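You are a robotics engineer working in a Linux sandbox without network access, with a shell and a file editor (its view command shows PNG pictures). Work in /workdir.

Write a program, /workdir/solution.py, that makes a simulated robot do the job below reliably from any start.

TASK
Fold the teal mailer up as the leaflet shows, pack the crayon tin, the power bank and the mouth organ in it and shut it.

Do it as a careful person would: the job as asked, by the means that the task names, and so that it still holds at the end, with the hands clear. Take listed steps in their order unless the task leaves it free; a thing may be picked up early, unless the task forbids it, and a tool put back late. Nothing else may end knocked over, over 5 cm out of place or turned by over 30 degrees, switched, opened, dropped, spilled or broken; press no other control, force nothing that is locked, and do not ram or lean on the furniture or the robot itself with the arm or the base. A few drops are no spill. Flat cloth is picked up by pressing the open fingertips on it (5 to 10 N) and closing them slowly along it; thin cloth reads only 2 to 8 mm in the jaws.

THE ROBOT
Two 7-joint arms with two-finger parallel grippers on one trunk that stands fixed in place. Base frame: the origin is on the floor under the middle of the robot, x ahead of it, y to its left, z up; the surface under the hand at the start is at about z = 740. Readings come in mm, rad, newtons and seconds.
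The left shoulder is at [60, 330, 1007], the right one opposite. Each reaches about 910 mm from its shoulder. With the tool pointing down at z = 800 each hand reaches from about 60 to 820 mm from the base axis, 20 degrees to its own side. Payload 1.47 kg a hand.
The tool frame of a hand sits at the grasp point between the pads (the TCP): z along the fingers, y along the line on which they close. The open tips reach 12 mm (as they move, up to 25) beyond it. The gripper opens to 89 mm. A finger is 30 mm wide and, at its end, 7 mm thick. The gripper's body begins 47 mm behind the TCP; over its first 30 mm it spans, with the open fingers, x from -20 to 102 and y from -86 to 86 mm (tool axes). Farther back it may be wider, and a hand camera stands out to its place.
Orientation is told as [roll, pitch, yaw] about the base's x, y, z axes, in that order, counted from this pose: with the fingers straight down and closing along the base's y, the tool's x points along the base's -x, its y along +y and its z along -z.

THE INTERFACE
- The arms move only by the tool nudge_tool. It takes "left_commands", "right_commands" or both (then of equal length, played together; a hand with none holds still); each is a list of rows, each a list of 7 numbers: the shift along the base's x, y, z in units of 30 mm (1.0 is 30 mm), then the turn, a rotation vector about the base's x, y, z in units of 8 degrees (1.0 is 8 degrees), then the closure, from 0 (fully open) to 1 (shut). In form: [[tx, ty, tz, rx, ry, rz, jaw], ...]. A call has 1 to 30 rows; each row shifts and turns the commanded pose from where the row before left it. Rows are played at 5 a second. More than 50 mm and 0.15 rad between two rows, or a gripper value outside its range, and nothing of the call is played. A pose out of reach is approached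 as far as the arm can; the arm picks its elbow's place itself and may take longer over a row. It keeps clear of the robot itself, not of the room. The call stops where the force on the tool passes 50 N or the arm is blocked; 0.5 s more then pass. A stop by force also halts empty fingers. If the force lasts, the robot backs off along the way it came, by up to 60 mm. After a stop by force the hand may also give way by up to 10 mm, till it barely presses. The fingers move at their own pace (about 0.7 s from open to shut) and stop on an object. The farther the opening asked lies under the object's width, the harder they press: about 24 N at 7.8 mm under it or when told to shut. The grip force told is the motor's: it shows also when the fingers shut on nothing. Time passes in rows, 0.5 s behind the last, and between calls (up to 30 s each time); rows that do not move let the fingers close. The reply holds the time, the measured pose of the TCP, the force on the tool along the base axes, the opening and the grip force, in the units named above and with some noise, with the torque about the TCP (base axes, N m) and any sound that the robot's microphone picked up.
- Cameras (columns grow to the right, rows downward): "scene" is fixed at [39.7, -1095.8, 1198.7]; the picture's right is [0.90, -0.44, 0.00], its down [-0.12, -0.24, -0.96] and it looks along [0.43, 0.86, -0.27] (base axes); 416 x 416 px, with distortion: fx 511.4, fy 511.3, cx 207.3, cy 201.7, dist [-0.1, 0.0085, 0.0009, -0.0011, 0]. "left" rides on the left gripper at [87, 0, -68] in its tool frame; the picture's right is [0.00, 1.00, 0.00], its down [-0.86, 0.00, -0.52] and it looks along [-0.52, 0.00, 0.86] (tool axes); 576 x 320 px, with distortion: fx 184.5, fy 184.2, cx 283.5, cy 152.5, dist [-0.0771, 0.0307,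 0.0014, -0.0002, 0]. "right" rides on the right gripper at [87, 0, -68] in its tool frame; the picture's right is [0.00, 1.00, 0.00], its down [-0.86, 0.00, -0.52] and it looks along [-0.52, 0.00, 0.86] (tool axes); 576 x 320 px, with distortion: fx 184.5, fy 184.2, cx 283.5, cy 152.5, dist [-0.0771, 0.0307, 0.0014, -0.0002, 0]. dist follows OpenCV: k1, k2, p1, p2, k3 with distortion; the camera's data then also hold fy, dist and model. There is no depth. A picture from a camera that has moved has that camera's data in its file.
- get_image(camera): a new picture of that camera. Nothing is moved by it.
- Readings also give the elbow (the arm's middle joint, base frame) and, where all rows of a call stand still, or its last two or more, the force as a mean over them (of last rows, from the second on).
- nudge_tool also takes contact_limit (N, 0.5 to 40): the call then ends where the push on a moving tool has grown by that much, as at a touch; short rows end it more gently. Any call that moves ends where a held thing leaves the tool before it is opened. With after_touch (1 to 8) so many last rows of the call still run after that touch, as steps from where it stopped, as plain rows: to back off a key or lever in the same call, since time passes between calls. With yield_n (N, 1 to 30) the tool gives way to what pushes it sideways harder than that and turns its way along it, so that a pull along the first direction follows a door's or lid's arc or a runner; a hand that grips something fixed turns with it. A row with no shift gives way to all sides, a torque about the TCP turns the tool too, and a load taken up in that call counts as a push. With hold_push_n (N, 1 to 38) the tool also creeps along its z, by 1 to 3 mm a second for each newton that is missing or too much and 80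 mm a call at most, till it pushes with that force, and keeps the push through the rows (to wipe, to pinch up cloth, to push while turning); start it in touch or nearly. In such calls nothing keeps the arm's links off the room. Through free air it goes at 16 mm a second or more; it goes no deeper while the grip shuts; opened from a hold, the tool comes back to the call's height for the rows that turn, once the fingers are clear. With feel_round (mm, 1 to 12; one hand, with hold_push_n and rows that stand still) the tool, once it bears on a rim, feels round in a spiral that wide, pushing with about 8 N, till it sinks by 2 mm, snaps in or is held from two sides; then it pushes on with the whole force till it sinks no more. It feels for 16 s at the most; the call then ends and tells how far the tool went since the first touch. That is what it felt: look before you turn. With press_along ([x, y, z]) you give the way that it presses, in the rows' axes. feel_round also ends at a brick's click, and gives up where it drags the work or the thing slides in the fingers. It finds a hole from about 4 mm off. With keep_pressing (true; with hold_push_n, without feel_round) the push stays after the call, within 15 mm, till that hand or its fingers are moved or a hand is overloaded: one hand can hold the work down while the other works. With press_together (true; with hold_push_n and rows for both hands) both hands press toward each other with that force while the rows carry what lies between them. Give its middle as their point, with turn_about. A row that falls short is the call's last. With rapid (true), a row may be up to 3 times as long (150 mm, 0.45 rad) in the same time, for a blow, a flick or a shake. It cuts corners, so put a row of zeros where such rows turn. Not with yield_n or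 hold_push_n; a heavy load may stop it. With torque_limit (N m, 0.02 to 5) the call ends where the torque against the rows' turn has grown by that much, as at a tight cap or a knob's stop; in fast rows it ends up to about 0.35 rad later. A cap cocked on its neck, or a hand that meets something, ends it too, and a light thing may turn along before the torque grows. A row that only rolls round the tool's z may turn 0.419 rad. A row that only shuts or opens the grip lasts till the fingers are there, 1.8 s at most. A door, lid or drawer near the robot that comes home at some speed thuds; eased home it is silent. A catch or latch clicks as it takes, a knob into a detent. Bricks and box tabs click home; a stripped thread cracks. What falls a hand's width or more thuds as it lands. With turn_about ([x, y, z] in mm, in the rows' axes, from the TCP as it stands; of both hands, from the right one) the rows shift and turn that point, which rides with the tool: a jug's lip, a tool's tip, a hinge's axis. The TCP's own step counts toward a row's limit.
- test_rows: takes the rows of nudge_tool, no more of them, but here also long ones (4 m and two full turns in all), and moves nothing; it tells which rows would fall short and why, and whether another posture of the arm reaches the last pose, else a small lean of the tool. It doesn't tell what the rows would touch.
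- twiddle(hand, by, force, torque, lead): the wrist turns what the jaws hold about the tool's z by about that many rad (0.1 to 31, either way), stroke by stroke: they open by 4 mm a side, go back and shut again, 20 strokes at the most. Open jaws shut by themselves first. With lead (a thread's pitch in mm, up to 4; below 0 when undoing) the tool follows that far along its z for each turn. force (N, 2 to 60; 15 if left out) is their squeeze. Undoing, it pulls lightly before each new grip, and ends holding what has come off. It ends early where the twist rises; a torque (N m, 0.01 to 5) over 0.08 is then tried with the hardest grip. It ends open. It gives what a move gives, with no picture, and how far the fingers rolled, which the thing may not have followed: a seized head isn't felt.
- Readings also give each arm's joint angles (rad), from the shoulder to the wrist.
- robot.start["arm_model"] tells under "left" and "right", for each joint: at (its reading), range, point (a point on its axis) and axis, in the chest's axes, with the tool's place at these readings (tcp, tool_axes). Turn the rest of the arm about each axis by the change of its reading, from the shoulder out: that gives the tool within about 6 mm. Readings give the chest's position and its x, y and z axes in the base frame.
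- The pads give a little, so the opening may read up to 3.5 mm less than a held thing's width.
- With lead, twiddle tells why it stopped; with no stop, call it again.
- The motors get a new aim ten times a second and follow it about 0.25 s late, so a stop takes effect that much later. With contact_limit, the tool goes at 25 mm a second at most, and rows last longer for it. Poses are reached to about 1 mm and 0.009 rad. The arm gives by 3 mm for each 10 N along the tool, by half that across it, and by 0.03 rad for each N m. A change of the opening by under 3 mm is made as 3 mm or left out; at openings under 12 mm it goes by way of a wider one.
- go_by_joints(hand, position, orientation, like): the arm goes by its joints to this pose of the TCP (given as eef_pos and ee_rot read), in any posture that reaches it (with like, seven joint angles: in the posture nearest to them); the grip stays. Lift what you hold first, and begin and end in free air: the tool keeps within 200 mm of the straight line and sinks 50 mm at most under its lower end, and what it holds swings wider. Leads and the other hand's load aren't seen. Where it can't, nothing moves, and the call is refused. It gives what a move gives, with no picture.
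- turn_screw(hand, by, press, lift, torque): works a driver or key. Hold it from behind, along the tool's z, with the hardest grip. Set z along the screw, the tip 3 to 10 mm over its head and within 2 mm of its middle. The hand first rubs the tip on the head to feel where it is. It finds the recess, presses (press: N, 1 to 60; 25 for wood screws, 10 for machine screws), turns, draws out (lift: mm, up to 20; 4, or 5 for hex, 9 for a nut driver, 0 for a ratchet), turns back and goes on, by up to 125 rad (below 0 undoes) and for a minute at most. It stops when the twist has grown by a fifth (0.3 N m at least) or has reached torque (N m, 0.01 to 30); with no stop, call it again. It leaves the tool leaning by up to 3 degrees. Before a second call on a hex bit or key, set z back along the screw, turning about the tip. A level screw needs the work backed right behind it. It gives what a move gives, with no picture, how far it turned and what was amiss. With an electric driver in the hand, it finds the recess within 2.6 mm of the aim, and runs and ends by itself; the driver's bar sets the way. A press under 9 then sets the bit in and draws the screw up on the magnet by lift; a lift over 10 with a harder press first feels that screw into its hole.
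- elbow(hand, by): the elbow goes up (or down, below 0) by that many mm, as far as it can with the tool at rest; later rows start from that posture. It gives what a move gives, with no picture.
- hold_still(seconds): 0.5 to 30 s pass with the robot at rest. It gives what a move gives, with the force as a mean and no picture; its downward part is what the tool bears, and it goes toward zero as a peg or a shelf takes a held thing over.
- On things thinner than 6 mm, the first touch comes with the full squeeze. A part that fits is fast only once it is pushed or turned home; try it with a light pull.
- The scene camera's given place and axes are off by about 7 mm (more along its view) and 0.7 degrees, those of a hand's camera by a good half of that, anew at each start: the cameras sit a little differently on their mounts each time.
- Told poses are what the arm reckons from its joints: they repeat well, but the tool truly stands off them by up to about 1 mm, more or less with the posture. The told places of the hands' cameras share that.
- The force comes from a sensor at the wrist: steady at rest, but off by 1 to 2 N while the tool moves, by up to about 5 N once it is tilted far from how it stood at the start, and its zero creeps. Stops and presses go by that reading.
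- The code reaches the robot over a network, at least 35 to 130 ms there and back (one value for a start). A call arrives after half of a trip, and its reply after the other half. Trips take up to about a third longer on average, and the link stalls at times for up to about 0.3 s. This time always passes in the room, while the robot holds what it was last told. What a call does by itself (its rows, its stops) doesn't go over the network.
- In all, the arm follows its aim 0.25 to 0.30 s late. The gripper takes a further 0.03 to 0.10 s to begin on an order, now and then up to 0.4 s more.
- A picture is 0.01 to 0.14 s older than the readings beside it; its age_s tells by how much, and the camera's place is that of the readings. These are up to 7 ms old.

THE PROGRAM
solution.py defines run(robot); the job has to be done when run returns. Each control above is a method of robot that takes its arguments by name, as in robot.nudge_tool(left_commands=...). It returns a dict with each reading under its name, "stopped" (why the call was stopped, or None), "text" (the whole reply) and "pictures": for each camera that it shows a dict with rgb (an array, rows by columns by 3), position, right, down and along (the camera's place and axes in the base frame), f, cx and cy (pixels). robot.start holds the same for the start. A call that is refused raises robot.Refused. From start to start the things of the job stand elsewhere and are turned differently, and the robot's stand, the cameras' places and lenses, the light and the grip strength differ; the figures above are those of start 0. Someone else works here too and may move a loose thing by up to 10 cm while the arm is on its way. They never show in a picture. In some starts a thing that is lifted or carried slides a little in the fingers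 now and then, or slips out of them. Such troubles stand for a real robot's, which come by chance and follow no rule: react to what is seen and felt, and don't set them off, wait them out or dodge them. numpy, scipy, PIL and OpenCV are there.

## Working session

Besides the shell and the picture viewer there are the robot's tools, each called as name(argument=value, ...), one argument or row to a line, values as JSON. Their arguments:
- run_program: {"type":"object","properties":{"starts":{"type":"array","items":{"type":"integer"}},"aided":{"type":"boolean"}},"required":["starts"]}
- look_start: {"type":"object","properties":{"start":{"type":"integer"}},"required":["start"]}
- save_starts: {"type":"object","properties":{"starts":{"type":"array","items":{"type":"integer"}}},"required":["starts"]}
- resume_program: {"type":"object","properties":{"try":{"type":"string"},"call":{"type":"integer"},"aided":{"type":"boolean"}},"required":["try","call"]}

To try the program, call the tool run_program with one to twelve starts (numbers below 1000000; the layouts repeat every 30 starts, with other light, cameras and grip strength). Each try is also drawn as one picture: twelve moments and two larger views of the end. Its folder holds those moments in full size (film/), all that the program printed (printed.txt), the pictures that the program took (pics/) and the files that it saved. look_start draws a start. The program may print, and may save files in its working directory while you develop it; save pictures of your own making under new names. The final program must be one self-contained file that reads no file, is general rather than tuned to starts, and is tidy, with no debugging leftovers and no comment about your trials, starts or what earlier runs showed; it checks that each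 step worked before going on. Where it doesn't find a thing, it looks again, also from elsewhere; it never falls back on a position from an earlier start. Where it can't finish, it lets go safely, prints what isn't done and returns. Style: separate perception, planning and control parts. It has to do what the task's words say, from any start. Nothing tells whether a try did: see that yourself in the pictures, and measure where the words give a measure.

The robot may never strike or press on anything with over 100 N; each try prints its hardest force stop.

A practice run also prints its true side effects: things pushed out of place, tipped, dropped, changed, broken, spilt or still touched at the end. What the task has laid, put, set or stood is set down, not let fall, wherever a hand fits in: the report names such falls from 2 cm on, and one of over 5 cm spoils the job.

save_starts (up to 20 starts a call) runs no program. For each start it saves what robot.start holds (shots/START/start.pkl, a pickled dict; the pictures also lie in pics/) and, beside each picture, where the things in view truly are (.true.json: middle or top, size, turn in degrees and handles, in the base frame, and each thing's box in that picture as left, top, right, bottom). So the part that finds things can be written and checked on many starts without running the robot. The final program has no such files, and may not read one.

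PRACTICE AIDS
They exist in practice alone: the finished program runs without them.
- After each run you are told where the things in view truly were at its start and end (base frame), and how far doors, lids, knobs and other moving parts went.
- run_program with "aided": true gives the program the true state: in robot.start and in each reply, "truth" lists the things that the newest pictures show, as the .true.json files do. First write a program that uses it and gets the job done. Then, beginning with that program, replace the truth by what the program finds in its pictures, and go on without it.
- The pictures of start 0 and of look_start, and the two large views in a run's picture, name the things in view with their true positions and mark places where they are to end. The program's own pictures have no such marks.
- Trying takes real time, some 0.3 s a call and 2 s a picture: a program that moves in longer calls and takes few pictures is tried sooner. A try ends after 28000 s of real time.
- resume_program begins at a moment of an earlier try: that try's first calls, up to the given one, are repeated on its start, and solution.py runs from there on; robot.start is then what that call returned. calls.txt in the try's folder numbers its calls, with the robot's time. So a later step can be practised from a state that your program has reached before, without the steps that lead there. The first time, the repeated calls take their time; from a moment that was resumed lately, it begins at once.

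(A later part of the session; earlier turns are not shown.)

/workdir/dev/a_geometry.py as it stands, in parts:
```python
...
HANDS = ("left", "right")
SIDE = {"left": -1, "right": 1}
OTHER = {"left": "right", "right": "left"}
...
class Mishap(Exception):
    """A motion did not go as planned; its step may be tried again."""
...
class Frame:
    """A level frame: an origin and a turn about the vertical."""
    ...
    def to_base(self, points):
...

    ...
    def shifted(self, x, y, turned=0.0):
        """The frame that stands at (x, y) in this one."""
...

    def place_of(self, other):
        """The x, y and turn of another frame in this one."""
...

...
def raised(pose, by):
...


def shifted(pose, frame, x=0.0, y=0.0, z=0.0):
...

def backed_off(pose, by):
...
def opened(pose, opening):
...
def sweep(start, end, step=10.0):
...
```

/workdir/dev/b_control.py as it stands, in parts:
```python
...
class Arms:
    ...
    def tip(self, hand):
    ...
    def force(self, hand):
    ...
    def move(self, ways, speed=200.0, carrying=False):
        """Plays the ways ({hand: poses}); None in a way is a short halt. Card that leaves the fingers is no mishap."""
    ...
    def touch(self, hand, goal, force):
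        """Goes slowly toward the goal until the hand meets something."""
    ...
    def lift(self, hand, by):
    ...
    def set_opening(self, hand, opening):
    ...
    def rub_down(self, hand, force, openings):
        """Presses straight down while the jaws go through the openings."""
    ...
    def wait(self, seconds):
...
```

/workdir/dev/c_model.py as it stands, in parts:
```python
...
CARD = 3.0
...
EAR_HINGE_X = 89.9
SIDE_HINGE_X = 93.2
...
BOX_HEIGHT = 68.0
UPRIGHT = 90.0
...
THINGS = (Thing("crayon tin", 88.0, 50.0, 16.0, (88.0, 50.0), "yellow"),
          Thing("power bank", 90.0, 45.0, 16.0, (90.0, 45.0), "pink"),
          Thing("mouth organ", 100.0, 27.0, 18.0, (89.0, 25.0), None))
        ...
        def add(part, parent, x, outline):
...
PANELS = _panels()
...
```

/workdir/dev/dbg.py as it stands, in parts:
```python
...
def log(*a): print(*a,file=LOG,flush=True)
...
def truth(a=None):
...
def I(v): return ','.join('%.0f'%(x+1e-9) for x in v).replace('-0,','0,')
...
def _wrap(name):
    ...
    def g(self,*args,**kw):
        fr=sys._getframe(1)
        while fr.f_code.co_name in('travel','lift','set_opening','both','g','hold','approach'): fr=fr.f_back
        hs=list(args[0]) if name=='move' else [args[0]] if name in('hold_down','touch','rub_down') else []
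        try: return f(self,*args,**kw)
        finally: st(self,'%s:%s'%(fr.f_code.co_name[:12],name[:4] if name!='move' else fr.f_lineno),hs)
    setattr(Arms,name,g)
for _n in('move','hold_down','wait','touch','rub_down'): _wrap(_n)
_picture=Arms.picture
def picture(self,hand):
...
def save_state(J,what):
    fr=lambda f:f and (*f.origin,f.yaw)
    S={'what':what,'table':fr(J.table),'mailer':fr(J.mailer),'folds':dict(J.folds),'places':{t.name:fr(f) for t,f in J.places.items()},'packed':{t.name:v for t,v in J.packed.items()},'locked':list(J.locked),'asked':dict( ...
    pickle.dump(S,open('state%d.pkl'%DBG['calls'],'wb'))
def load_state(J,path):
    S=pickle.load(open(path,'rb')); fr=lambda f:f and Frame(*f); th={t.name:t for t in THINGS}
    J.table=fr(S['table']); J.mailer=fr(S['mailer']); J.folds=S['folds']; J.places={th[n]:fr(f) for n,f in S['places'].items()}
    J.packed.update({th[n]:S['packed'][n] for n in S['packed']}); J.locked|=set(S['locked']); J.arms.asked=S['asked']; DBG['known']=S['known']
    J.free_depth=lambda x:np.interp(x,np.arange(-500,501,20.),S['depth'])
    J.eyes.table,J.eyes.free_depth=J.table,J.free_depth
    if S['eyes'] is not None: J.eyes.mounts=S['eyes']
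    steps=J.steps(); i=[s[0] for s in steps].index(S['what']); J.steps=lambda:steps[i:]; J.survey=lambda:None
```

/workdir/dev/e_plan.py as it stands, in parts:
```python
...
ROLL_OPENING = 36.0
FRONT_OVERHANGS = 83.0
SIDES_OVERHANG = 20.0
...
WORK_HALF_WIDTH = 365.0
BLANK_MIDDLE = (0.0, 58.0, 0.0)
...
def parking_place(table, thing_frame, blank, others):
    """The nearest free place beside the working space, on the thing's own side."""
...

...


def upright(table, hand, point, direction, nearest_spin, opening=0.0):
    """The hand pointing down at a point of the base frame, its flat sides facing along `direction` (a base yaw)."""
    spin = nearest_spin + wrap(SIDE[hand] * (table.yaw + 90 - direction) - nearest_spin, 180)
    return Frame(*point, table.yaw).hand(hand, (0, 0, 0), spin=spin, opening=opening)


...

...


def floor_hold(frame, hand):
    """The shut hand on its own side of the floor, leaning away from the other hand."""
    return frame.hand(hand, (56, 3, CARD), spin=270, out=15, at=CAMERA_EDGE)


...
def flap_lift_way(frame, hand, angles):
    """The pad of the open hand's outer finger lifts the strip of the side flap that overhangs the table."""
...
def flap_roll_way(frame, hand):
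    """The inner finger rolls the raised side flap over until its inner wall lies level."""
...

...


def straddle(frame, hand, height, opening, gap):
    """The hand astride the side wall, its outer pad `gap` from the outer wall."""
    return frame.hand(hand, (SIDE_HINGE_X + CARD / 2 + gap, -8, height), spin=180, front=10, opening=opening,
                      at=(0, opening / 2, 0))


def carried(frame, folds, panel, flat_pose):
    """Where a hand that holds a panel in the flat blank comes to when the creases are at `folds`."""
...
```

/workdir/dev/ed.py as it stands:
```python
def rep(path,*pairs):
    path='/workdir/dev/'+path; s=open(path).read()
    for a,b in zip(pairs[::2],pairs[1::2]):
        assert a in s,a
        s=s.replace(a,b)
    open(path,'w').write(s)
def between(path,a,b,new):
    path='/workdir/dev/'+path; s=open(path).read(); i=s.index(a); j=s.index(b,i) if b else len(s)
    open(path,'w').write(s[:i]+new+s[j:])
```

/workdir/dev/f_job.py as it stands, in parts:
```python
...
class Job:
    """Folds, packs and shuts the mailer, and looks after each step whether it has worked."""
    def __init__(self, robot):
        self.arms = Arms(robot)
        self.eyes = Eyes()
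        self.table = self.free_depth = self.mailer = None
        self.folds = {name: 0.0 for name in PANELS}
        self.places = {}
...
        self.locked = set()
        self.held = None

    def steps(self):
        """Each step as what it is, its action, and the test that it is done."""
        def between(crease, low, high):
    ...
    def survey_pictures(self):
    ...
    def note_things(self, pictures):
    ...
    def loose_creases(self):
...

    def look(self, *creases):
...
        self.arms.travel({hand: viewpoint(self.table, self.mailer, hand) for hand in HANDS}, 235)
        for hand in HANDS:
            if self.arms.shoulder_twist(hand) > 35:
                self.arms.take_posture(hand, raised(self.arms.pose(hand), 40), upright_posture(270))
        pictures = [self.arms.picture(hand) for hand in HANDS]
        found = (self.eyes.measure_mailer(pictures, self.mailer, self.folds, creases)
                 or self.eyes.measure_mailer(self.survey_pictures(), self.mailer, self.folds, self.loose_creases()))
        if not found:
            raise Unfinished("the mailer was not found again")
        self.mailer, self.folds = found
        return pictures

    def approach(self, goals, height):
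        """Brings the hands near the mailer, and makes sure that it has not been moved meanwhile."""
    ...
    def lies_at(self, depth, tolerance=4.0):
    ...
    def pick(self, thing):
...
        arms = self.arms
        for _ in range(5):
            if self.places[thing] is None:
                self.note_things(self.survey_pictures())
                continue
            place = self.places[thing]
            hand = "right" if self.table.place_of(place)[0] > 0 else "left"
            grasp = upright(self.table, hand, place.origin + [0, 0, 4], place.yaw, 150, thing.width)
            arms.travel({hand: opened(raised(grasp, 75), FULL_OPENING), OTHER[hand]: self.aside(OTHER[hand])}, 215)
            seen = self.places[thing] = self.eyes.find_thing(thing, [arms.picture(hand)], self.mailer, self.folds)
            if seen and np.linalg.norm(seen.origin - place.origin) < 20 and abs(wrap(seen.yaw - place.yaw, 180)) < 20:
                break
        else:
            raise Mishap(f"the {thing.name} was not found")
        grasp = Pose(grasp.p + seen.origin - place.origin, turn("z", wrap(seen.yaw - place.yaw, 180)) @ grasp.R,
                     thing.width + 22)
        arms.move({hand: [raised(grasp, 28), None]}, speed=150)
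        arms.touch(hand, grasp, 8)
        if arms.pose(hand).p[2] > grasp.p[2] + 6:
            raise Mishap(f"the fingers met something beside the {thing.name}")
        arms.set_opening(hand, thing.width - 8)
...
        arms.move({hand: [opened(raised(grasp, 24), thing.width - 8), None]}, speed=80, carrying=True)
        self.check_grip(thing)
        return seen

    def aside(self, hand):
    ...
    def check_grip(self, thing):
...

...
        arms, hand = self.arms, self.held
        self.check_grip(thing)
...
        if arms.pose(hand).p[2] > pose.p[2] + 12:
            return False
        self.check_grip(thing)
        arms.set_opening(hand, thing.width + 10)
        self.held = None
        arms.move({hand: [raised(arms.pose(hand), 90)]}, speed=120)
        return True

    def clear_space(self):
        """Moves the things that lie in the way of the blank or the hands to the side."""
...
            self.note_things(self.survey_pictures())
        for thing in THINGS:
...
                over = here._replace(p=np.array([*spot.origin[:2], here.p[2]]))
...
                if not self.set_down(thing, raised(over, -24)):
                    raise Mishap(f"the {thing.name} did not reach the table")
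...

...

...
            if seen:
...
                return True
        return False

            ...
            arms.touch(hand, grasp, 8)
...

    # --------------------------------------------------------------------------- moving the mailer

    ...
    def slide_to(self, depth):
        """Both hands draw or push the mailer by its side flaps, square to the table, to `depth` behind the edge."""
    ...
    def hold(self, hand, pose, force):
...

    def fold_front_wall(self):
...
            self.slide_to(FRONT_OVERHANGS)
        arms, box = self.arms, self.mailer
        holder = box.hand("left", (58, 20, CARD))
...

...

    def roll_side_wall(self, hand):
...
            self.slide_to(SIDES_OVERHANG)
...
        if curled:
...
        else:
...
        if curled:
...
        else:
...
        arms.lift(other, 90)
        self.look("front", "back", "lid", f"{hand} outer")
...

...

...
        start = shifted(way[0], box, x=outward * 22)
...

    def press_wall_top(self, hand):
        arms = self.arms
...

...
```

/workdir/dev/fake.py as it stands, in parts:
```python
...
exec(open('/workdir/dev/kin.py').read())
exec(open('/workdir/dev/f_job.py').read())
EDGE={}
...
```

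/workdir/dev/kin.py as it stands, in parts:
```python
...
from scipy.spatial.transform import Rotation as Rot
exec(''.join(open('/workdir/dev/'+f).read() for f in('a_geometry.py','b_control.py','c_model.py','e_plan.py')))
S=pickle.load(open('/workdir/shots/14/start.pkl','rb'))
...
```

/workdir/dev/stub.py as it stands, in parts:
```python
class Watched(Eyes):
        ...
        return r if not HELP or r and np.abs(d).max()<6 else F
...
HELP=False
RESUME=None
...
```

```bash
cd /workdir && cat > /tmp/e2.py <<'E'
exec(open('/workdir/dev/ed.py').read())
between('e_plan.py','def ear_press(','def floor_hold(','''def ear_press(frame, hand, height):
    """The open hand with a fingertip over the top corner of each of its two ears."""
    return frame.hand(hand, (EAR_HINGE_X + 2, 0, height), spin=270, opening=76)


''')
rep('e_plan.py','''def straddle(''','''def flap_catch_way(frame, hand, outer):
    """The open hand takes a side flap that has sprung back curled, and stands its outer wall up again."""
    flat = Frame(0, 0, 0, 0).hand(hand, (SIDE_HINGE_X + 54, -8, -1), spin=180, out=90, opening=80, at=(0, 40, 0))
    return [carried(frame, {f"{hand} outer": a}, f"{hand} outer", flat) for a in sweep(max(outer - 12, 28), UPRIGHT)]


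def straddle(''','''def upright(table''','''def packing_place(thing, packed):
    """The X for a thing in the box: squarely on what lies there or well clear of it; the narrow one across it all."""
    xs = [x for x, _, _ in packed] or [0.0]
    if thing.width < 35:
        return np.clip(np.mean(xs), -20, 20)
    return np.clip(xs[-1], -25, 25) if abs(xs[-1]) < 37 else -25 * np.sign(xs[-1])


def upright(table''')
rep('f_job.py','''        self.packed = []
''','''        self.packed = {}
''','''        steps.append(("stand the walls upright", self.square_walls,
                      lambda: min(self.folds["front"], self.folds["back"]) > 85.5))
''','','''        return [name for name, panel in PANELS.items() if panel.parent and name.split()[0] not in self.locked
                or name.endswith("wing")]
''','''        sides = [f"{hand} {part}" for hand in HANDS if hand not in self.locked
                 for part in ("outer", "front ear", "back ear")]
        return ["front", "back", "lid", "tuck", "left wing", "right wing"] + sides
''','''        self.mailer, self.folds = found

''','''        self.mailer, self.folds = found
        return pictures

''','''        """Measures from above where the mailer lies and how far the named creases are folded."""''',
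'''        """Measures from above where the mailer lies and how far the named creases are folded. Returns the pictures."""''',
'''        self.held = hand
        arms.move({hand: [opened(raised(grasp, 24)''','''        self.held, self.places[thing] = hand, None
        arms.move({hand: [opened(raised(grasp, 24)''',
'''        """Takes a thing by its long sides and lifts it just clear of the others. Returns the hand."""''',
'''        """Takes a thing by its long sides and lifts it just clear of the others. Returns where it lay."""''',
'''        self.check_grip(thing)
        return hand
''','''        self.check_grip(thing)
        return seen
''')
between('f_job.py','    def set_down(','    # --------------------------------------------------------------------------- moving the mailer','''    def set_down(self, thing, pose, deeper=5.0):
        """Lowers the held thing until it stands, at `pose` or a little deeper, and lets go. False if it is held up."""
        arms, hand = self.arms, self.held
        self.check_grip(thing)
        arms.touch(hand, raised(pose, -deeper), 3)
        if arms.pose(hand).p[2] > pose.p[2] + 12:
            return False
        self.check_grip(thing)
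        arms.set_opening(hand, thing.width + 10)
        self.held = None
        arms.move({hand: [raised(arms.pose(hand), 90)]}, speed=120)
        return True

    def clear_space(self):
        """Moves the things that lie in the way of the blank or the hands to the side."""
        if None in self.places.values():
            self.note_things(self.survey_pictures())
        for thing in THINGS:
            if self.places[thing] and abs(self.table.place_of(self.places[thing])[0]) < WORK_HALF_WIDTH:
                place = self.pick(thing)
                spot = parking_place(self.table, place, self.mailer, [frame for frame in self.places.values() if frame])
                here = self.arms.pose(self.held)
                over = here._replace(p=np.array([*spot.origin[:2], here.p[2]]))
                self.arms.move({self.held: [over, None]}, speed=150, carrying=True)
                if not self.set_down(thing, raised(over, -24)):
                    raise Mishap(f"the {thing.name} did not reach the table")
                self.places[thing] = Frame(*spot.origin, place.yaw)

    def stack_height(self):
        return CARD + sum(thing.height for thing in self.packed)

    def note_packed(self, thing, pictures):
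        """Notes the thing as packed if the pictures show it in the box."""
        for level in (self.stack_height(), CARD):
            seen = self.eyes.find_near(thing, pictures, self.mailer.to_base([0, PACKING_Y, level]), 62)
            if seen:
                self.packed[thing] = self.mailer.place_of(seen)
                self.places[thing] = None
                return True
        return False

    def pack(self, thing):
        """Lays a thing on those already in the box: the wide ones from front to back, the narrow one across."""
        if self.places[thing] is None and self.note_packed(thing, self.look()):
            return
        self.pick(thing)
        arms, hand, spin = self.arms, self.held, 0 if thing.width > 35 else 270
        across, level = SIDE[hand] * packing_place(thing, self.packed.values()), self.stack_height() + 4

        def at(x, z, turned=spin):
            return opened(self.mailer.hand(hand, (x, PACKING_Y, z), spin=turned, opening=thing.width), thing.width - 8)
        aside, high = at(215, 28, max(spin, 20)), BOX_HEIGHT + 14
        arms.move({hand: [aside._replace(R=arms.pose(hand).R), aside, at(160, 28), None]}, speed=150, carrying=True)
        self.check_grip(thing)
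        arms.move({hand: [at(160, high), at(across, high), None]}, speed=150, carrying=True)
        if not self.set_down(thing, at(across, level), deeper=level - CARD):
            arms.move({hand: [at(across, high + 15), at(200, high + 15), at(200, 40)]}, speed=120, carrying=True)
            raise Mishap(f"the {thing.name} met the box's rim")
        self.keep_off_front_wall(thing, hand)
        self.note_packed(thing, self.look())

    def keep_off_front_wall(self, thing, hand):
        """Sets the thing just laid down farther back if it lies where the tuck flap has to go."""
        arms = self.arms
        grasp = raised(arms.pose(hand), -90)
        seen = self.eyes.find_near(thing, [arms.picture(hand)], arms.tip(hand) - [0, 0, 94], 30)
        shift = seen and PACKING_Y - self.mailer.place_of(seen)[1]
        if thing.width > 35 and shift and shift > 5:
            arms.move({hand: [raised(grasp, 20), None]}, speed=100)
            arms.touch(hand, grasp, 8)
            arms.set_opening(hand, thing.width - 8)
            self.held, goal = hand, shifted(opened(grasp, thing.width - 8), self.mailer, y=shift)
            arms.move({hand: [opened(raised(grasp, 5), goal.opening), raised(goal, 5), None]}, speed=40, carrying=True)
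            self.set_down(thing, goal)

''')
between('f_job.py','    def square_walls(','    def press_wall_top(','''    def roll_side_wall(self, hand):
        """Rolls a side flap over its two ears and locks it; one that has sprung back is taken up as it stands."""
        arms, other, outer = self.arms, OTHER[hand], self.folds[f"{hand} outer"]
        curled = self.folds[f"{hand} inner"] > 40
        if outer < 15 and not self.locked:
            self.slide_to(SIDES_OVERHANG)
        holder = floor_hold(self.mailer, other)
        if curled:
            way = flap_catch_way(self.mailer, hand, outer)
            start = backed_off(way[0], 70)
        else:
            start = ear_press(self.mailer, hand, 100 if outer < 15 else 160)
        self.approach({other: raised(holder, 80), hand: start}, 215)
        self.hold(other, holder, 20)
        if curled:
            arms.move({hand: way + [None]}, speed=50)
            for opening in (62, 48, ROLL_OPENING):
                self.narrow_on_wall(hand, 56, opening)
        else:
            if outer < 15:
                self.square_walls(hand)
                self.lift_flap(hand)
            self.roll_flap(hand)
        self.lock_flap(hand)
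        arms.lift(other, 90)
        self.look("front", "back", "lid", f"{hand} outer")
        if self.folds[f"{hand} outer"] < 80:
            self.locked.discard(hand)

    def square_walls(self, hand):
        """Folding the ears has dragged the walls outward; pressing and drawing the ears together stands them upright."""
        self.arms.move({hand: [ear_press(self.mailer, hand, 68), None]}, speed=60)
        self.arms.rub_down(hand, 12, (76, 71, 66, 61, 57, 57))
        self.arms.lift(hand, 45)

    def lift_flap(self, hand):
        """Lifts the side flap where it overhangs the table and creases it, so that it stands out at a slant."""
        arms, box, outward = self.arms, self.mailer, SIDE[hand]
        way = flap_lift_way(box, hand, [-12])
        start = shifted(way[0], box, x=outward * 22)
        arms.move({hand: [raised(start, 100), raised(start, 50)]})
        arms.move({hand: [start, None] + way}, speed=80)
        arms.move({hand: flap_lift_way(box, hand, sweep(-12, 20)[1:]) + [None]}, speed=60)
        arms.move({hand: flap_lift_way(box, hand, sweep(20, 128)[1:]) + [None]}, speed=70)
        arms.wait(3)
        way = flap_lift_way(box, hand, sweep(128, 40)[1:])
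        arms.move({hand: way + [shifted(way[-1], box, x=outward * 110)]}, speed=120)

    def roll_flap(self, hand):
        way = flap_roll_way(self.mailer, hand)
        start = shifted(way[0], self.mailer, x=SIDE[hand] * 25, z=10)
        self.arms.move({hand: [raised(start, max(0.0, self.arms.pose(hand).p[2] - start.p[2])), start, way[0]]}, speed=100)
        self.arms.move({hand: way[1:] + [None]}, speed=50)

    def narrow_on_wall(self, hand, height, opening):
        """Narrows the jaws astride the side wall by the inner finger alone."""
        pose = straddle(self.mailer, hand, height, opening, 1)
        self.arms.move({hand: [opened(pose, self.arms.asked[hand]), pose, None, None]}, speed=30)

    def lock_flap(self, hand):
        """Squeezes the inner wall against the ears and draws it down until its tabs click into the floor.

        The tabs scrape over the floor on their way in, so the hand rises while it squeezes.
        """
        arms, box, clicks = self.arms, self.mailer, self.arms.clicks

        def squeezing(height):
            return opened(straddle(box, hand, height, 12, 0), 0)
        try:
            arms.move({hand: [straddle(box, hand, z, ROLL_OPENING, 2.3) for z in (56, 32)] + [None]}, speed=25)
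            for _ in range(3):
                self.narrow_on_wall(hand, 32, 25)
                arms.move({hand: [squeezing(33), squeezing(37), None, None]}, speed=8)
                if arms.opening(hand) < 14:
                    break
            for height in (26, 24):
                if arms.opening(hand) < 14 and arms.clicks == clicks and arms.force(hand)[2] < 15:
                    arms.move({hand: [squeezing(height), None, None]}, speed=12)
            arms.move({hand: [opened(arms.pose(hand), 40), None, None]})
            arms.move({hand: [raised(arms.pose(hand), 70)]}, speed=60)
            self.press_wall_top(hand)
        finally:
            self.folds.update({f"{hand} {part}": UPRIGHT for part in ("outer", "top", "inner")})
            if arms.clicks > clicks:
                self.locked.add(hand)

''')
rep('f_job.py','''    def fold_front_wall(self):
        arms, box''','''    def fold_front_wall(self):
        if not self.lies_at(FRONT_OVERHANGS, 9):
            self.slide_to(FRONT_OVERHANGS)
        arms, box''')
rep('e_plan.py','''WORK_HALF_WIDTH =''','''PACKING_Y = 4.0
WORK_HALF_WIDTH =''')
rep('dbg.py',"'packed':[t.name for t in J.packed]","'packed':{t.name:v for t,v in J.packed.items()}","J.packed+=[th[n] for n in S['packed']]","J.packed.update({th[n]:S['packed'][n] for n in S['packed']})","for _n in('move','hold_down','wait','touch')","for _n in('move','hold_down','wait','touch','rub_down')","name in('hold_down','touch')","name in('hold_down','touch','rub_down')")
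rep('stub.py','HELP=True','''    def find_near(s,thing,p,*a):
        r=super().find_near(thing,p,*a); t=truth().get(thing.name)
        log('SEE near',thing.name,r and t and I(r.origin-t['centre']),'%.2f %.2f'%s.debug); return r
HELP=False''')
E
python3 /tmp/e2.py && ./mk dev/stub.py && cat dev/fake.py
```

```text
import sys,json,time
exec(open('/workdir/dev/kin.py').read())
exec(open('/workdir/dev/f_job.py').read())
EDGE={}
class Refused(Exception): pass
class Fake:
    Refused=Refused
    def __init__(s):
        s.A={h:Arm(h) for h in HANDS}; s.P={}; s.seen={}
        for h in HANDS:
            p,R,_,_=s.A[h].fk(s.A[h].q); s.P[h]=Pose(p,R,88.7)
        s.start=s.reply(); s.t=0
    def reply(s):
        r={'text':'','stopped':None,'pictures':{h:{} for h in HANDS}}
        for h in HANDS:
            r[h+'_eef_pos']=s.P[h].p; r[h+'_ee_rot']=Rot.from_matrix(s.P[h].R@TOOL_DOWN).as_euler('xyz'); r[h+'_opening']=s.P[h].opening; r[h+'_ft_force']=[0,0,0]; r[h+'_joint angles']=s.A[h].q
        return r
    def go_by_joints(s,hand,position,orientation,like):
        s.P[hand]=Pose(np.array(position),Rot.from_euler('xyz',orientation).as_matrix()@TOOL_DOWN,88.7); s.A[hand].q=np.array(like); s.A[hand].step(s.P[hand],20); return s.reply()
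    def note(s,k,v,w):
        if k not in s.seen or v<s.seen[k][0]: s.seen[k]=(v,w)
    def nudge_tool(s,**kw):
        fr=sys._getframe(1); names=[]
        while fr.f_code.co_name not in('attempt','run'): names.append(fr.f_code.co_name); fr=fr.f_back
        free='travel' in names
        tag='<'.join([n for n in names if n not in('_play','move','travel','approach','lift','<lambda>','both','hold')][:2])+('*' if free else '')
        rows={h:kw[h+'_commands'] for h in HANDS if h+'_commands' in kw}
        s.t+=0.6
        for i in range(len(list(rows.values())[0])):
            s.t+=0.2
            for h,R in rows.items():
                r=np.array(R[i]); assert np.linalg.norm(r[:3])*30<=50 and np.linalg.norm(r[3:6])*8<=8.59,(tag,r)
                s.P[h]=Pose(s.P[h].p+r[:3]*30,Rot.from_rotvec(r[3:6]*8,degrees=True).as_matrix()@s.P[h].R,88.7*(1-r[6]))
                a=s.A[h]; e=a.step(s.P[h],4); q=np.degrees(a.q); lim=np.degrees(a.rng); m=np.minimum(q-lim[:,0],lim[:,1]-q)
                if m.min()<4: s.note((tag,h[0],'J%d'%(m.argmin()+1)),m.min(),'')
                if abs(q[5])<14: s.note((tag,h[0],'wrist'),abs(q[5]),'')
                if e>2: s.note((tag,h[0],'short'),-e,'')
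            if i%2==0 and np.linalg.norm(s.P['left'].p-s.P['right'].p)<330:
                d=min(v.min() for v in hand_sd(s.P['left'],hand_pts(s.P['right'])).values())
                if d<15: s.note((tag,'HANDS'),d,'')
            if free and J.table and DEEP:
                for h in rows:
                    if s.P[h].p[2]<740+330:
                        for c in filter(None,clear(J.mailer,J.folds,{h:s.P[h]},lim=4,edge=J.table.origin[0]).split('; ')):
                            k,v=c.rsplit(' ',1); s.note((tag,k),float(v),'')
        return s.reply()
    def get_image(s,camera): return s.reply()
    def hold_still(s,seconds): s.t+=seconds; return s.reply()
class Eyes:
    def find_blank(s,p): return Frame(*TR['teal mailer']['centre'][:2],740,TR['teal mailer']['yaw'])
    def find_table(s,p,b): return Frame(EDGE[N],0,740,-90),lambda x:np.where(abs(x)<280,FOOT.get(N,500),640)+0*x
    def mailer_in_place(s,*a): return True
    def measure_mailer(s,p,f,folds,c): return f,folds
    def find_thing(s,th,p,*a): return J.places.get(th) or Frame(*TR[th.name]['centre'][:2],740,TR[th.name]['yaw'])
Job.check_grip=lambda s,t:None
_p=Job.press_wall_top
def p2(s,h): _p(s,h); s.arms.clicks+=2
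Job.press_wall_top=p2
_st=Job.square_walls
def st2(s): _st(s); s.folds['back']=90
Job.square_walls=st2
_be=Job.fold_back_ear
def be2(s,h): _be(s,h); s.folds['back']=83
Job.fold_back_ear=be2
_sw=Job.swing
def sw(s,k): STROKES.append(round(k.angle)); _sw(s,k)
Job.swing=sw
EDGE,FOOT=pickle.load(open('/workdir/dev/edges.pkl','rb'))
DEEP=sys.argv[1]=='deep'
for N in map(int,sys.argv[2:]):
    TR={}
    for c in('left','right','scene'): TR.update({t['name']:t for t in json.load(open(f'/workdir/shots/{N}/pics/000_{c}.true.json'))['things']})
    STROKES=[]; t=time.time(); R=Fake(); J=Job(R)
    if not DEEP: st=J.steps()[:1]; J.steps=lambda:st
    J.run()
    print(N,'edge',EDGE[N],'yaw %.0f'%wrap(TR['teal mailer']['yaw']+90),STROKES,'sim %.0fs real %.0fs'%(R.t,time.time()-t),'; '.join('%s %.0f'%(' '.join(k),v[0]) for k,v in R.seen.items()),flush=True)
```

```bash
cd /workdir && python3 - <<'E'
exec(open('/workdir/dev/ed.py').read())
between('fake.py','_st=Job.square_walls','_sw=Job.swing','')
rep('fake.py',"Job.check_grip=","    def find_near(s,th,p,foot,r): return Frame(*foot,0).shifted(-6,0)\nJob.check_grip=")
E
timeout 500 python3 dev/fake.py deep 14 9
```

```text
14 edge 285.5 yaw -20 [20] sim 780s real 18s fold_front_wall r wrist 2; fold_front_ear HANDS 12; roll_side_wall l wrist 11; hold_down<roll_side_wall l wrist 11; lift_flap<roll_side_wall HANDS 9; roll_side_wall r wrist 11; hold_down<roll_side_wall r wrist 11; push_back l wrist 9; push_back r wrist 12
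9 edge 435.5 yaw -174 [38, 88, 40] sim 806s real 19s fold_back_wall l wrist 12; hold_down<fold_back_wall l wrist 12; fold_front_ear HANDS 12; lift_flap<roll_side_wall HANDS 9
```

run_program(
  starts=[24,9,3,17],
  aided=true,
)

```text
start 24: the program ran to its end; ended at 549 s after 231 calls; force stops 1, the hardest at 50 N; side effects: lost mailer on the floor; lost mailer flap is still touched; picture: runs/038_start24/film.png
truly, at the start (base frame, mm): teal mailer middle [583.0, 202.0, 741.0], turned -169.0 degrees; crayon tin middle [655.0, -151.0, 748.0], turned 100.0 degrees; teal mailer inside top [584.0, 198.0, 743.0], turned -169.0 degrees; power bank middle [474.0, -118.0, 748.0], turned -47.0 degrees; mouth organ middle [573.0, 419.0, 749.0], turned -88.0 degrees; teal mailer right lid wing middle [512.0, 9.0, 741.0], turned to 0.0 degrees (shut 90.0, open 0.0); teal mailer right back ear middle [486.0, 94.0, 741.0], turned to 0.0 degrees (shut 90.0, open 0.0); teal mailer tuck flap middle [632.0, -54.0, 741.0], turned to -0.0 degrees (shut 90.0, open 0.0); teal mailer lid middle [616.0, 29.0, 741.0], turned to -0.0 degrees (shut 90.0, open 0.0); teal mailer right front ear middle [454.0, 267.0, 741.0], turned to -0.0 degrees (shut 90.0, open 0.0); teal mailer front wall middle [566.0, 289.0, 741.0], turned to 0.0 degrees (shut 90.0, open 0.0); teal mailer back wall middle [600.0, 114.0, 741.0], turned to -0.0 degrees (shut 90.0, open 0.0); teal mailer right wall top middle [424.0, 172.0, 741.0], turned to 0.0 degrees (shut 90.0, open 0.0); teal mailer right inner wall middle [389.0, 165.0, 741.0], turned to 0.0 degrees (shut 90.0, open 0.0); teal mailer right outer wall middle [459.0, 178.0, 741.0], turned to -0.0 degrees (shut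 90.0, open 0.0); teal mailer left front ear middle [680.0, 310.0, 741.0], turned to -0.0 degrees (shut 90.0, open 0.0)
truly, at the end (base frame, mm): crayon tin middle [663.0, -408.0, 748.0], turned 100.0 degrees; power bank middle [468.0, -410.0, 748.0], turned -47.0 degrees; mouth organ middle [573.0, 419.0, 749.0], turned -88.0 degrees
truly, parts that move: teal mailer right lid wing turns from 90 (shut) to 0 (open) degrees: 0 at the start, 0 to 7.5 on the way, 1.1 at the end; teal mailer right back ear turns from 90 (shut) to 0 (open) degrees: 0 at the start, -71.2 to 152.2 on the way, 89.5 at the end; teal mailer tuck flap turns from 90 (shut) to 0 (open) degrees: -0 at the start, -0 to -0 on the way, 0 at the end; teal mailer lid turns from 90 (shut) to 0 (open) degrees: -0 at the start, -77.4 to 10.5 on the way, -40.6 at the end; teal mailer right front ear turns from 90 (shut) to 0 (open) degrees: -0 at the start, -41.8 to 151 on the way, 89.5 at the end; teal mailer front wall turns from 90 (shut) to 0 (open) degrees: 0 at the start, -6.5 to 150.2 on the way, 90.3 at the end; teal mailer back wall turns from 90 (shut) to 0 (open) degrees: -0 at the start, -1.3 to 158.9 on the way, 86.4 at the end; teal mailer right wall top turns from 90 (shut) to 0 (open) degrees: 0 at the start, 0 to 99.1 on the way, 89.5 at the end
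While trying to roll the right side wall over and lock it: stopped in row 2 (left hand): the force on the tool passed its limit at 50 N (the readings are from after the stop); the commanded pose is now the measured one
Stopped: the mailer was not found again. Not done: roll the right side wall over and lock it; roll the left side wall over and lock it; push the box onto the table; pack the crayon tin; pack the power bank; pack the mouth organ; fold the tuck flap; fold the wings; shut the lid.

start 9: the program ran to its end; ended at 907 s after 387 calls; force stops 0; side effects: none; picture: runs/038_start9/film.png
truly, at the start (base frame, mm): teal mailer middle [701.0, -32.0, 741.0], turned 96.0 degrees; crayon tin middle [690.0, -369.0, 748.0], turned 28.0 degrees; teal mailer inside top [697.0, -32.0, 743.0], turned 96.0 degrees; power bank middle [544.0, -265.0, 748.0], turned 19.0 degrees; mouth organ middle [611.0, 270.0, 749.0], turned 118.0 degrees; teal mailer right lid wing middle [514.0, 55.0, 741.0], turned to 0.0 degrees (shut 90.0, open 0.0); teal mailer right back ear middle [601.0, 74.0, 741.0], turned to 0.0 degrees (shut 90.0, open 0.0); teal mailer tuck flap middle [442.0, -59.0, 741.0], turned to -0.0 degrees (shut 90.0, open 0.0); teal mailer lid middle [525.0, -50.0, 741.0], turned to -0.0 degrees (shut 90.0, open 0.0); teal mailer back wall middle [612.0, -41.0, 741.0], turned to -0.0 degrees (shut 90.0, open 0.0); teal mailer left lid wing middle [536.0, -155.0, 741.0], turned to 0.0 degrees (shut 90.0, open 0.0); teal mailer right wall top middle [684.0, 129.0, 741.0], turned to 0.0 degrees (shut 90.0, open 0.0); teal mailer right inner wall middle [680.0, 164.0, 741.0], turned to 0.0 degrees (shut 90.0, open 0.0); teal mailer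 right outer wall middle [688.0, 94.0, 741.0], turned to -0.0 degrees (shut 90.0, open 0.0); teal mailer left back ear middle [625.0, -155.0, 741.0], turned to 0.0 degrees (shut 90.0, open 0.0); teal mailer right front ear middle [776.0, 92.0, 741.0], turned to -0.0 degrees (shut 90.0, open 0.0)
truly, at the end (base frame, mm): teal mailer left wall top middle [505.0, 93.0, 806.0], turned to 92.9 degrees (shut 90.0, open 0.0); teal mailer right wall top middle [501.0, -87.0, 806.0], turned to 92.8 degrees (shut 90.0, open 0.0); teal mailer left lid wing middle [506.0, 83.0, 781.0], turned to 95.2 degrees (shut 90.0, open 0.0); teal mailer right lid wing middle [502.0, -77.0, 781.0], turned to 95.4 degrees (shut 90.0, open 0.0); teal mailer left outer wall middle [505.0, 96.0, 774.0], turned to 89.6 degrees (shut 90.0, open 0.0); teal mailer left inner wall middle [505.0, 89.0, 774.0], turned to 86.5 degrees (shut 90.0, open 0.0); teal mailer right outer wall middle [501.0, -91.0, 774.0], turned to 89.6 degrees (shut 90.0, open 0.0); teal mailer right inner wall middle [501.0, -84.0, 774.0], turned to 86.5 degrees (shut 90.0, open 0.0); teal mailer lid middle [503.0, 3.0, 805.0], turned to 90.5 degrees (shut 90.0, open 0.0); teal mailer back wall middle [559.0, 1.0, 774.0], turned to 91.2 degrees (shut 90.0, open 0.0); teal mailer front wall middle [446.0, 4.0, 774.0], turned to 89.2 degrees (shut 90.0, open 0.0)
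truly, parts that move: teal mailer right lid wing turns from 90 (shut) to 0 (open) degrees: 0 at the start, -24 to 160.4 on the way, 95.4 at the end; teal mailer right back ear turns from 90 (shut) to 0 (open) degrees: 0 at the start, -58.7 to 150.6 on the way, 89.5 at the end; teal mailer tuck flap turns from 90 (shut) to 0 (open) degrees: -0 at the start, -0 to 141.6 on the way, 89.2 at the end; teal mailer lid turns from 90 (shut) to 0 (open) degrees: -0 at the start, -73.7 to 90.7 on the way, 90.5 at the end; teal mailer back wall turns from 90 (shut) to 0 (open) degrees: -0 at the start, -1.2 to 155 on the way, 91.2 at the end; teal mailer left lid wing turns from 90 (shut) to 0 (open) degrees: 0 at the start, -0.1 to 160.9 on the way, 95.2 at the end; teal mailer right wall top turns from 90 (shut) to 0 (open) degrees: 0 at the start, 0 to 99 on the way, 92.8 at the end; teal mailer right inner wall turns from 90 (shut) to 0 (open) degrees: 0 at the start, 0 to 109.3 on the way, 86.5 at the end

start 3: the program ran to its end; ended at 871 s after 381 calls; force stops 0; side effects: none; picture: runs/038_start3/film.png
truly, at the start (base frame, mm): teal mailer middle [634.0, 69.0, 741.0], turned 13.0 degrees; crayon tin middle [682.0, -239.0, 748.0], turned -38.0 degrees; teal mailer inside top [633.0, 73.0, 743.0], turned 13.0 degrees; power bank middle [510.0, -274.0, 748.0], turned 24.0 degrees; mouth organ middle [666.0, 435.0, 749.0], turned -123.0 degrees; teal mailer left lid wing middle [491.0, 217.0, 741.0], turned to 0.0 degrees (shut 90.0, open 0.0); teal mailer left front ear middle [542.0, -42.0, 741.0], turned to -0.0 degrees (shut 90.0, open 0.0); teal mailer left inner wall middle [442.0, 24.0, 741.0], turned to 0.0 degrees (shut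 90.0, open 0.0); teal mailer left back ear middle [502.0, 128.0, 741.0], turned to 0.0 degrees (shut 90.0, open 0.0); teal mailer left wall top middle [476.0, 32.0, 741.0], turned to 0.0 degrees (shut 90.0, open 0.0); teal mailer left outer wall middle [511.0, 41.0, 741.0], turned to -0.0 degrees (shut 90.0, open 0.0); teal mailer lid middle [594.0, 241.0, 741.0], turned to -0.0 degrees (shut 90.0, open 0.0); teal mailer tuck flap middle [575.0, 323.0, 741.0], turned to -0.0 degrees (shut 90.0, open 0.0); teal mailer back wall middle [614.0, 156.0, 741.0], turned to -0.0 degrees (shut 90.0, open 0.0); teal mailer front wall middle [654.0, -17.0, 741.0], turned to 0.0 degrees (shut 90.0, open 0.0); teal mailer right lid wing middle [697.0, 265.0, 741.0], turned to 0.0 degrees (shut 90.0, open 0.0)
truly, at the end (base frame, mm): teal mailer right wall top middle [480.0, -109.0, 807.0], turned to 82.3 degrees (shut 90.0, open 0.0); teal mailer left wall top middle [482.0, 71.0, 807.0], turned to 90.1 degrees (shut 90.0, open 0.0); teal mailer right lid wing middle [481.0, -99.0, 781.0], turned to 95.9 degrees (shut 90.0, open 0.0); teal mailer left lid wing middle [482.0, 60.0, 781.0], turned to 97.0 degrees (shut 90.0, open 0.0); teal mailer right outer wall middle [480.0, -113.0, 774.0], turned to 89.6 degrees (shut 90.0, open 0.0); teal mailer right inner wall middle [480.0, -106.0, 775.0], turned to 97.0 degrees (shut 90.0, open 0.0); teal mailer left outer wall middle [482.0, 74.0, 774.0], turned to 89.6 degrees (shut 90.0, open 0.0); teal mailer left inner wall middle [482.0, 67.0, 775.0], turned to 89.3 degrees (shut 90.0, open 0.0); teal mailer lid middle [481.0, -19.0, 804.0], turned to 90.9 degrees (shut 90.0, open 0.0); teal mailer back wall middle [537.0,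 -20.0, 774.0], turned to 91.2 degrees (shut 90.0, open 0.0); teal mailer front wall middle [424.0, -19.0, 774.0], turned to 89.2 degrees (shut 90.0, open 0.0)
truly, parts that move: teal mailer left lid wing turns from 90 (shut) to 0 (open) degrees: 0 at the start, -0.6 to 162.1 on the way, 97 at the end; teal mailer left front ear turns from 90 (shut) to 0 (open) degrees: -0 at the start, -42.8 to 150.9 on the way, 89.5 at the end; teal mailer left inner wall turns from 90 (shut) to 0 (open) degrees: 0 at the start, -0.4 to 110 on the way, 89.3 at the end; teal mailer left back ear turns from 90 (shut) to 0 (open) degrees: 0 at the start, -75.6 to 151.4 on the way, 89.5 at the end; teal mailer left wall top turns from 90 (shut) to 0 (open) degrees: 0 at the start, -0.3 to 98.9 on the way, 90.1 at the end; teal mailer left outer wall turns from 90 (shut) to 0 (open) degrees: -0 at the start, -0 to 90.4 on the way, 89.6 at the end; teal mailer lid turns from 90 (shut) to 0 (open) degrees: -0 at the start, -78.7 to 91 on the way, 90.9 at the end; teal mailer tuck flap turns from 90 (shut) to 0 (open) degrees: -0 at the start, -0.3 to 141.6 on the way, 88.7 at the end

start 17: the program ran to its end; ended at 918 s after 397 calls; force stops 0; side effects: none; picture: runs/038_start17/film.png
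truly, at the start (base frame, mm): teal mailer middle [538.0, 63.0, 741.0], turned -108.0 degrees; crayon tin middle [577.0, -290.0, 748.0], turned -106.0 degrees; teal mailer inside top [542.0, 62.0, 743.0], turned -108.0 degrees; power bank middle [745.0, -145.0, 748.0], turned 112.0 degrees; mouth organ middle [567.0, 403.0, 749.0], turned 11.0 degrees; teal mailer right inner wall middle [477.0, -124.0, 741.0], turned to 0.0 degrees (shut 90.0, open 0.0); teal mailer right wall top middle [488.0, -90.0, 741.0], turned to 0.0 degrees (shut 90.0, open 0.0); teal mailer right outer wall middle [499.0, -56.0, 741.0], turned to -0.0 degrees (shut 90.0, open 0.0); teal mailer left front ear middle [490.0, 200.0, 741.0], turned to -0.0 degrees (shut 90.0, open 0.0); teal mailer right front ear middle [419.0, -19.0, 741.0], turned to -0.0 degrees (shut 90.0, open 0.0); teal mailer front wall middle [454.0, 91.0, 741.0], turned to -0.0 degrees (shut 90.0, open 0.0); teal mailer right back ear middle [586.0, -73.0, 741.0], turned to 0.0 degrees (shut 90.0, open 0.0); teal mailer left outer wall middle [577.0, 183.0, 741.0], turned to -0.0 degrees (shut 90.0, open 0.0); teal mailer left wall top middle [588.0, 217.0, 741.0], turned to 0.0 degrees (shut 90.0, open 0.0); teal mailer left inner wall middle [599.0, 251.0, 741.0], turned to 0.0 degrees (shut 90.0, open 0.0); teal mailer right lid wing middle [673.0, -92.0, 741.0], turned to 0.0 degrees (shut 90.0, open 0.0)
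truly, at the end (base frame, mm): teal mailer left wall top middle [506.0, 108.0, 806.0], turned to 91.6 degrees (shut 90.0, open 0.0); teal mailer right wall top middle [505.0, -73.0, 807.0], turned to 89.3 degrees (shut 90.0, open 0.0); teal mailer left lid wing middle [506.0, 98.0, 781.0], turned to 94.0 degrees (shut 90.0, open 0.0); teal mailer right lid wing middle [506.0, -64.0, 781.0], turned to 89.6 degrees (shut 90.0, open 0.0); teal mailer left outer wall middle [506.0, 111.0, 774.0], turned to 89.6 degrees (shut 90.0, open 0.0); teal mailer right outer wall middle [505.0, -76.0, 774.0], turned to 89.6 degrees (shut 90.0, open 0.0); teal mailer left inner wall middle [506.0, 104.0, 774.0], turned to 87.8 degrees (shut 90.0, open 0.0); teal mailer right inner wall middle [505.0, -69.0, 775.0], turned to 90.1 degrees (shut 90.0, open 0.0); teal mailer lid middle [506.0, 18.0, 805.0], turned to 90.0 degrees (shut 90.0, open 0.0); teal mailer back wall middle [561.0, 18.0, 774.0], turned to 91.1 degrees (shut 90.0, open 0.0); teal mailer front wall middle [449.0, 18.0, 774.0], turned to 89.2 degrees (shut 90.0, open 0.0)
truly, parts that move: teal mailer right inner wall turns from 90 (shut) to 0 (open) degrees: 0 at the start, 0 to 109.8 on the way, 90.1 at the end; teal mailer right wall top turns from 90 (shut) to 0 (open) degrees: 0 at the start, 0 to 98.8 on the way, 89.3 at the end; teal mailer right outer wall turns from 90 (shut) to 0 (open) degrees: -0 at the start, -0 to 90.4 on the way, 89.6 at the end; teal mailer left front ear turns from 90 (shut) to 0 (open) degrees: -0 at the start, -45.9 to 153.8 on the way, 89.5 at the end; teal mailer right front ear turns from 90 (shut) to 0 (open) degrees: -0 at the start, -45.9 to 151.4 on the way, 89.5 at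 the end; teal mailer front wall turns from 90 (shut) to 0 (open) degrees: -0 at the start, -6.4 to 151.3 on the way, 89.2 at the end; teal mailer right back ear turns from 90 (shut) to 0 (open) degrees: 0 at the start, -72.2 to 149.2 on the way, 89.5 at the end; teal mailer left outer wall turns from 90 (shut) to 0 (open) degrees: -0 at the start, -0 to 90.4 on the way, 89.6 at the end
```

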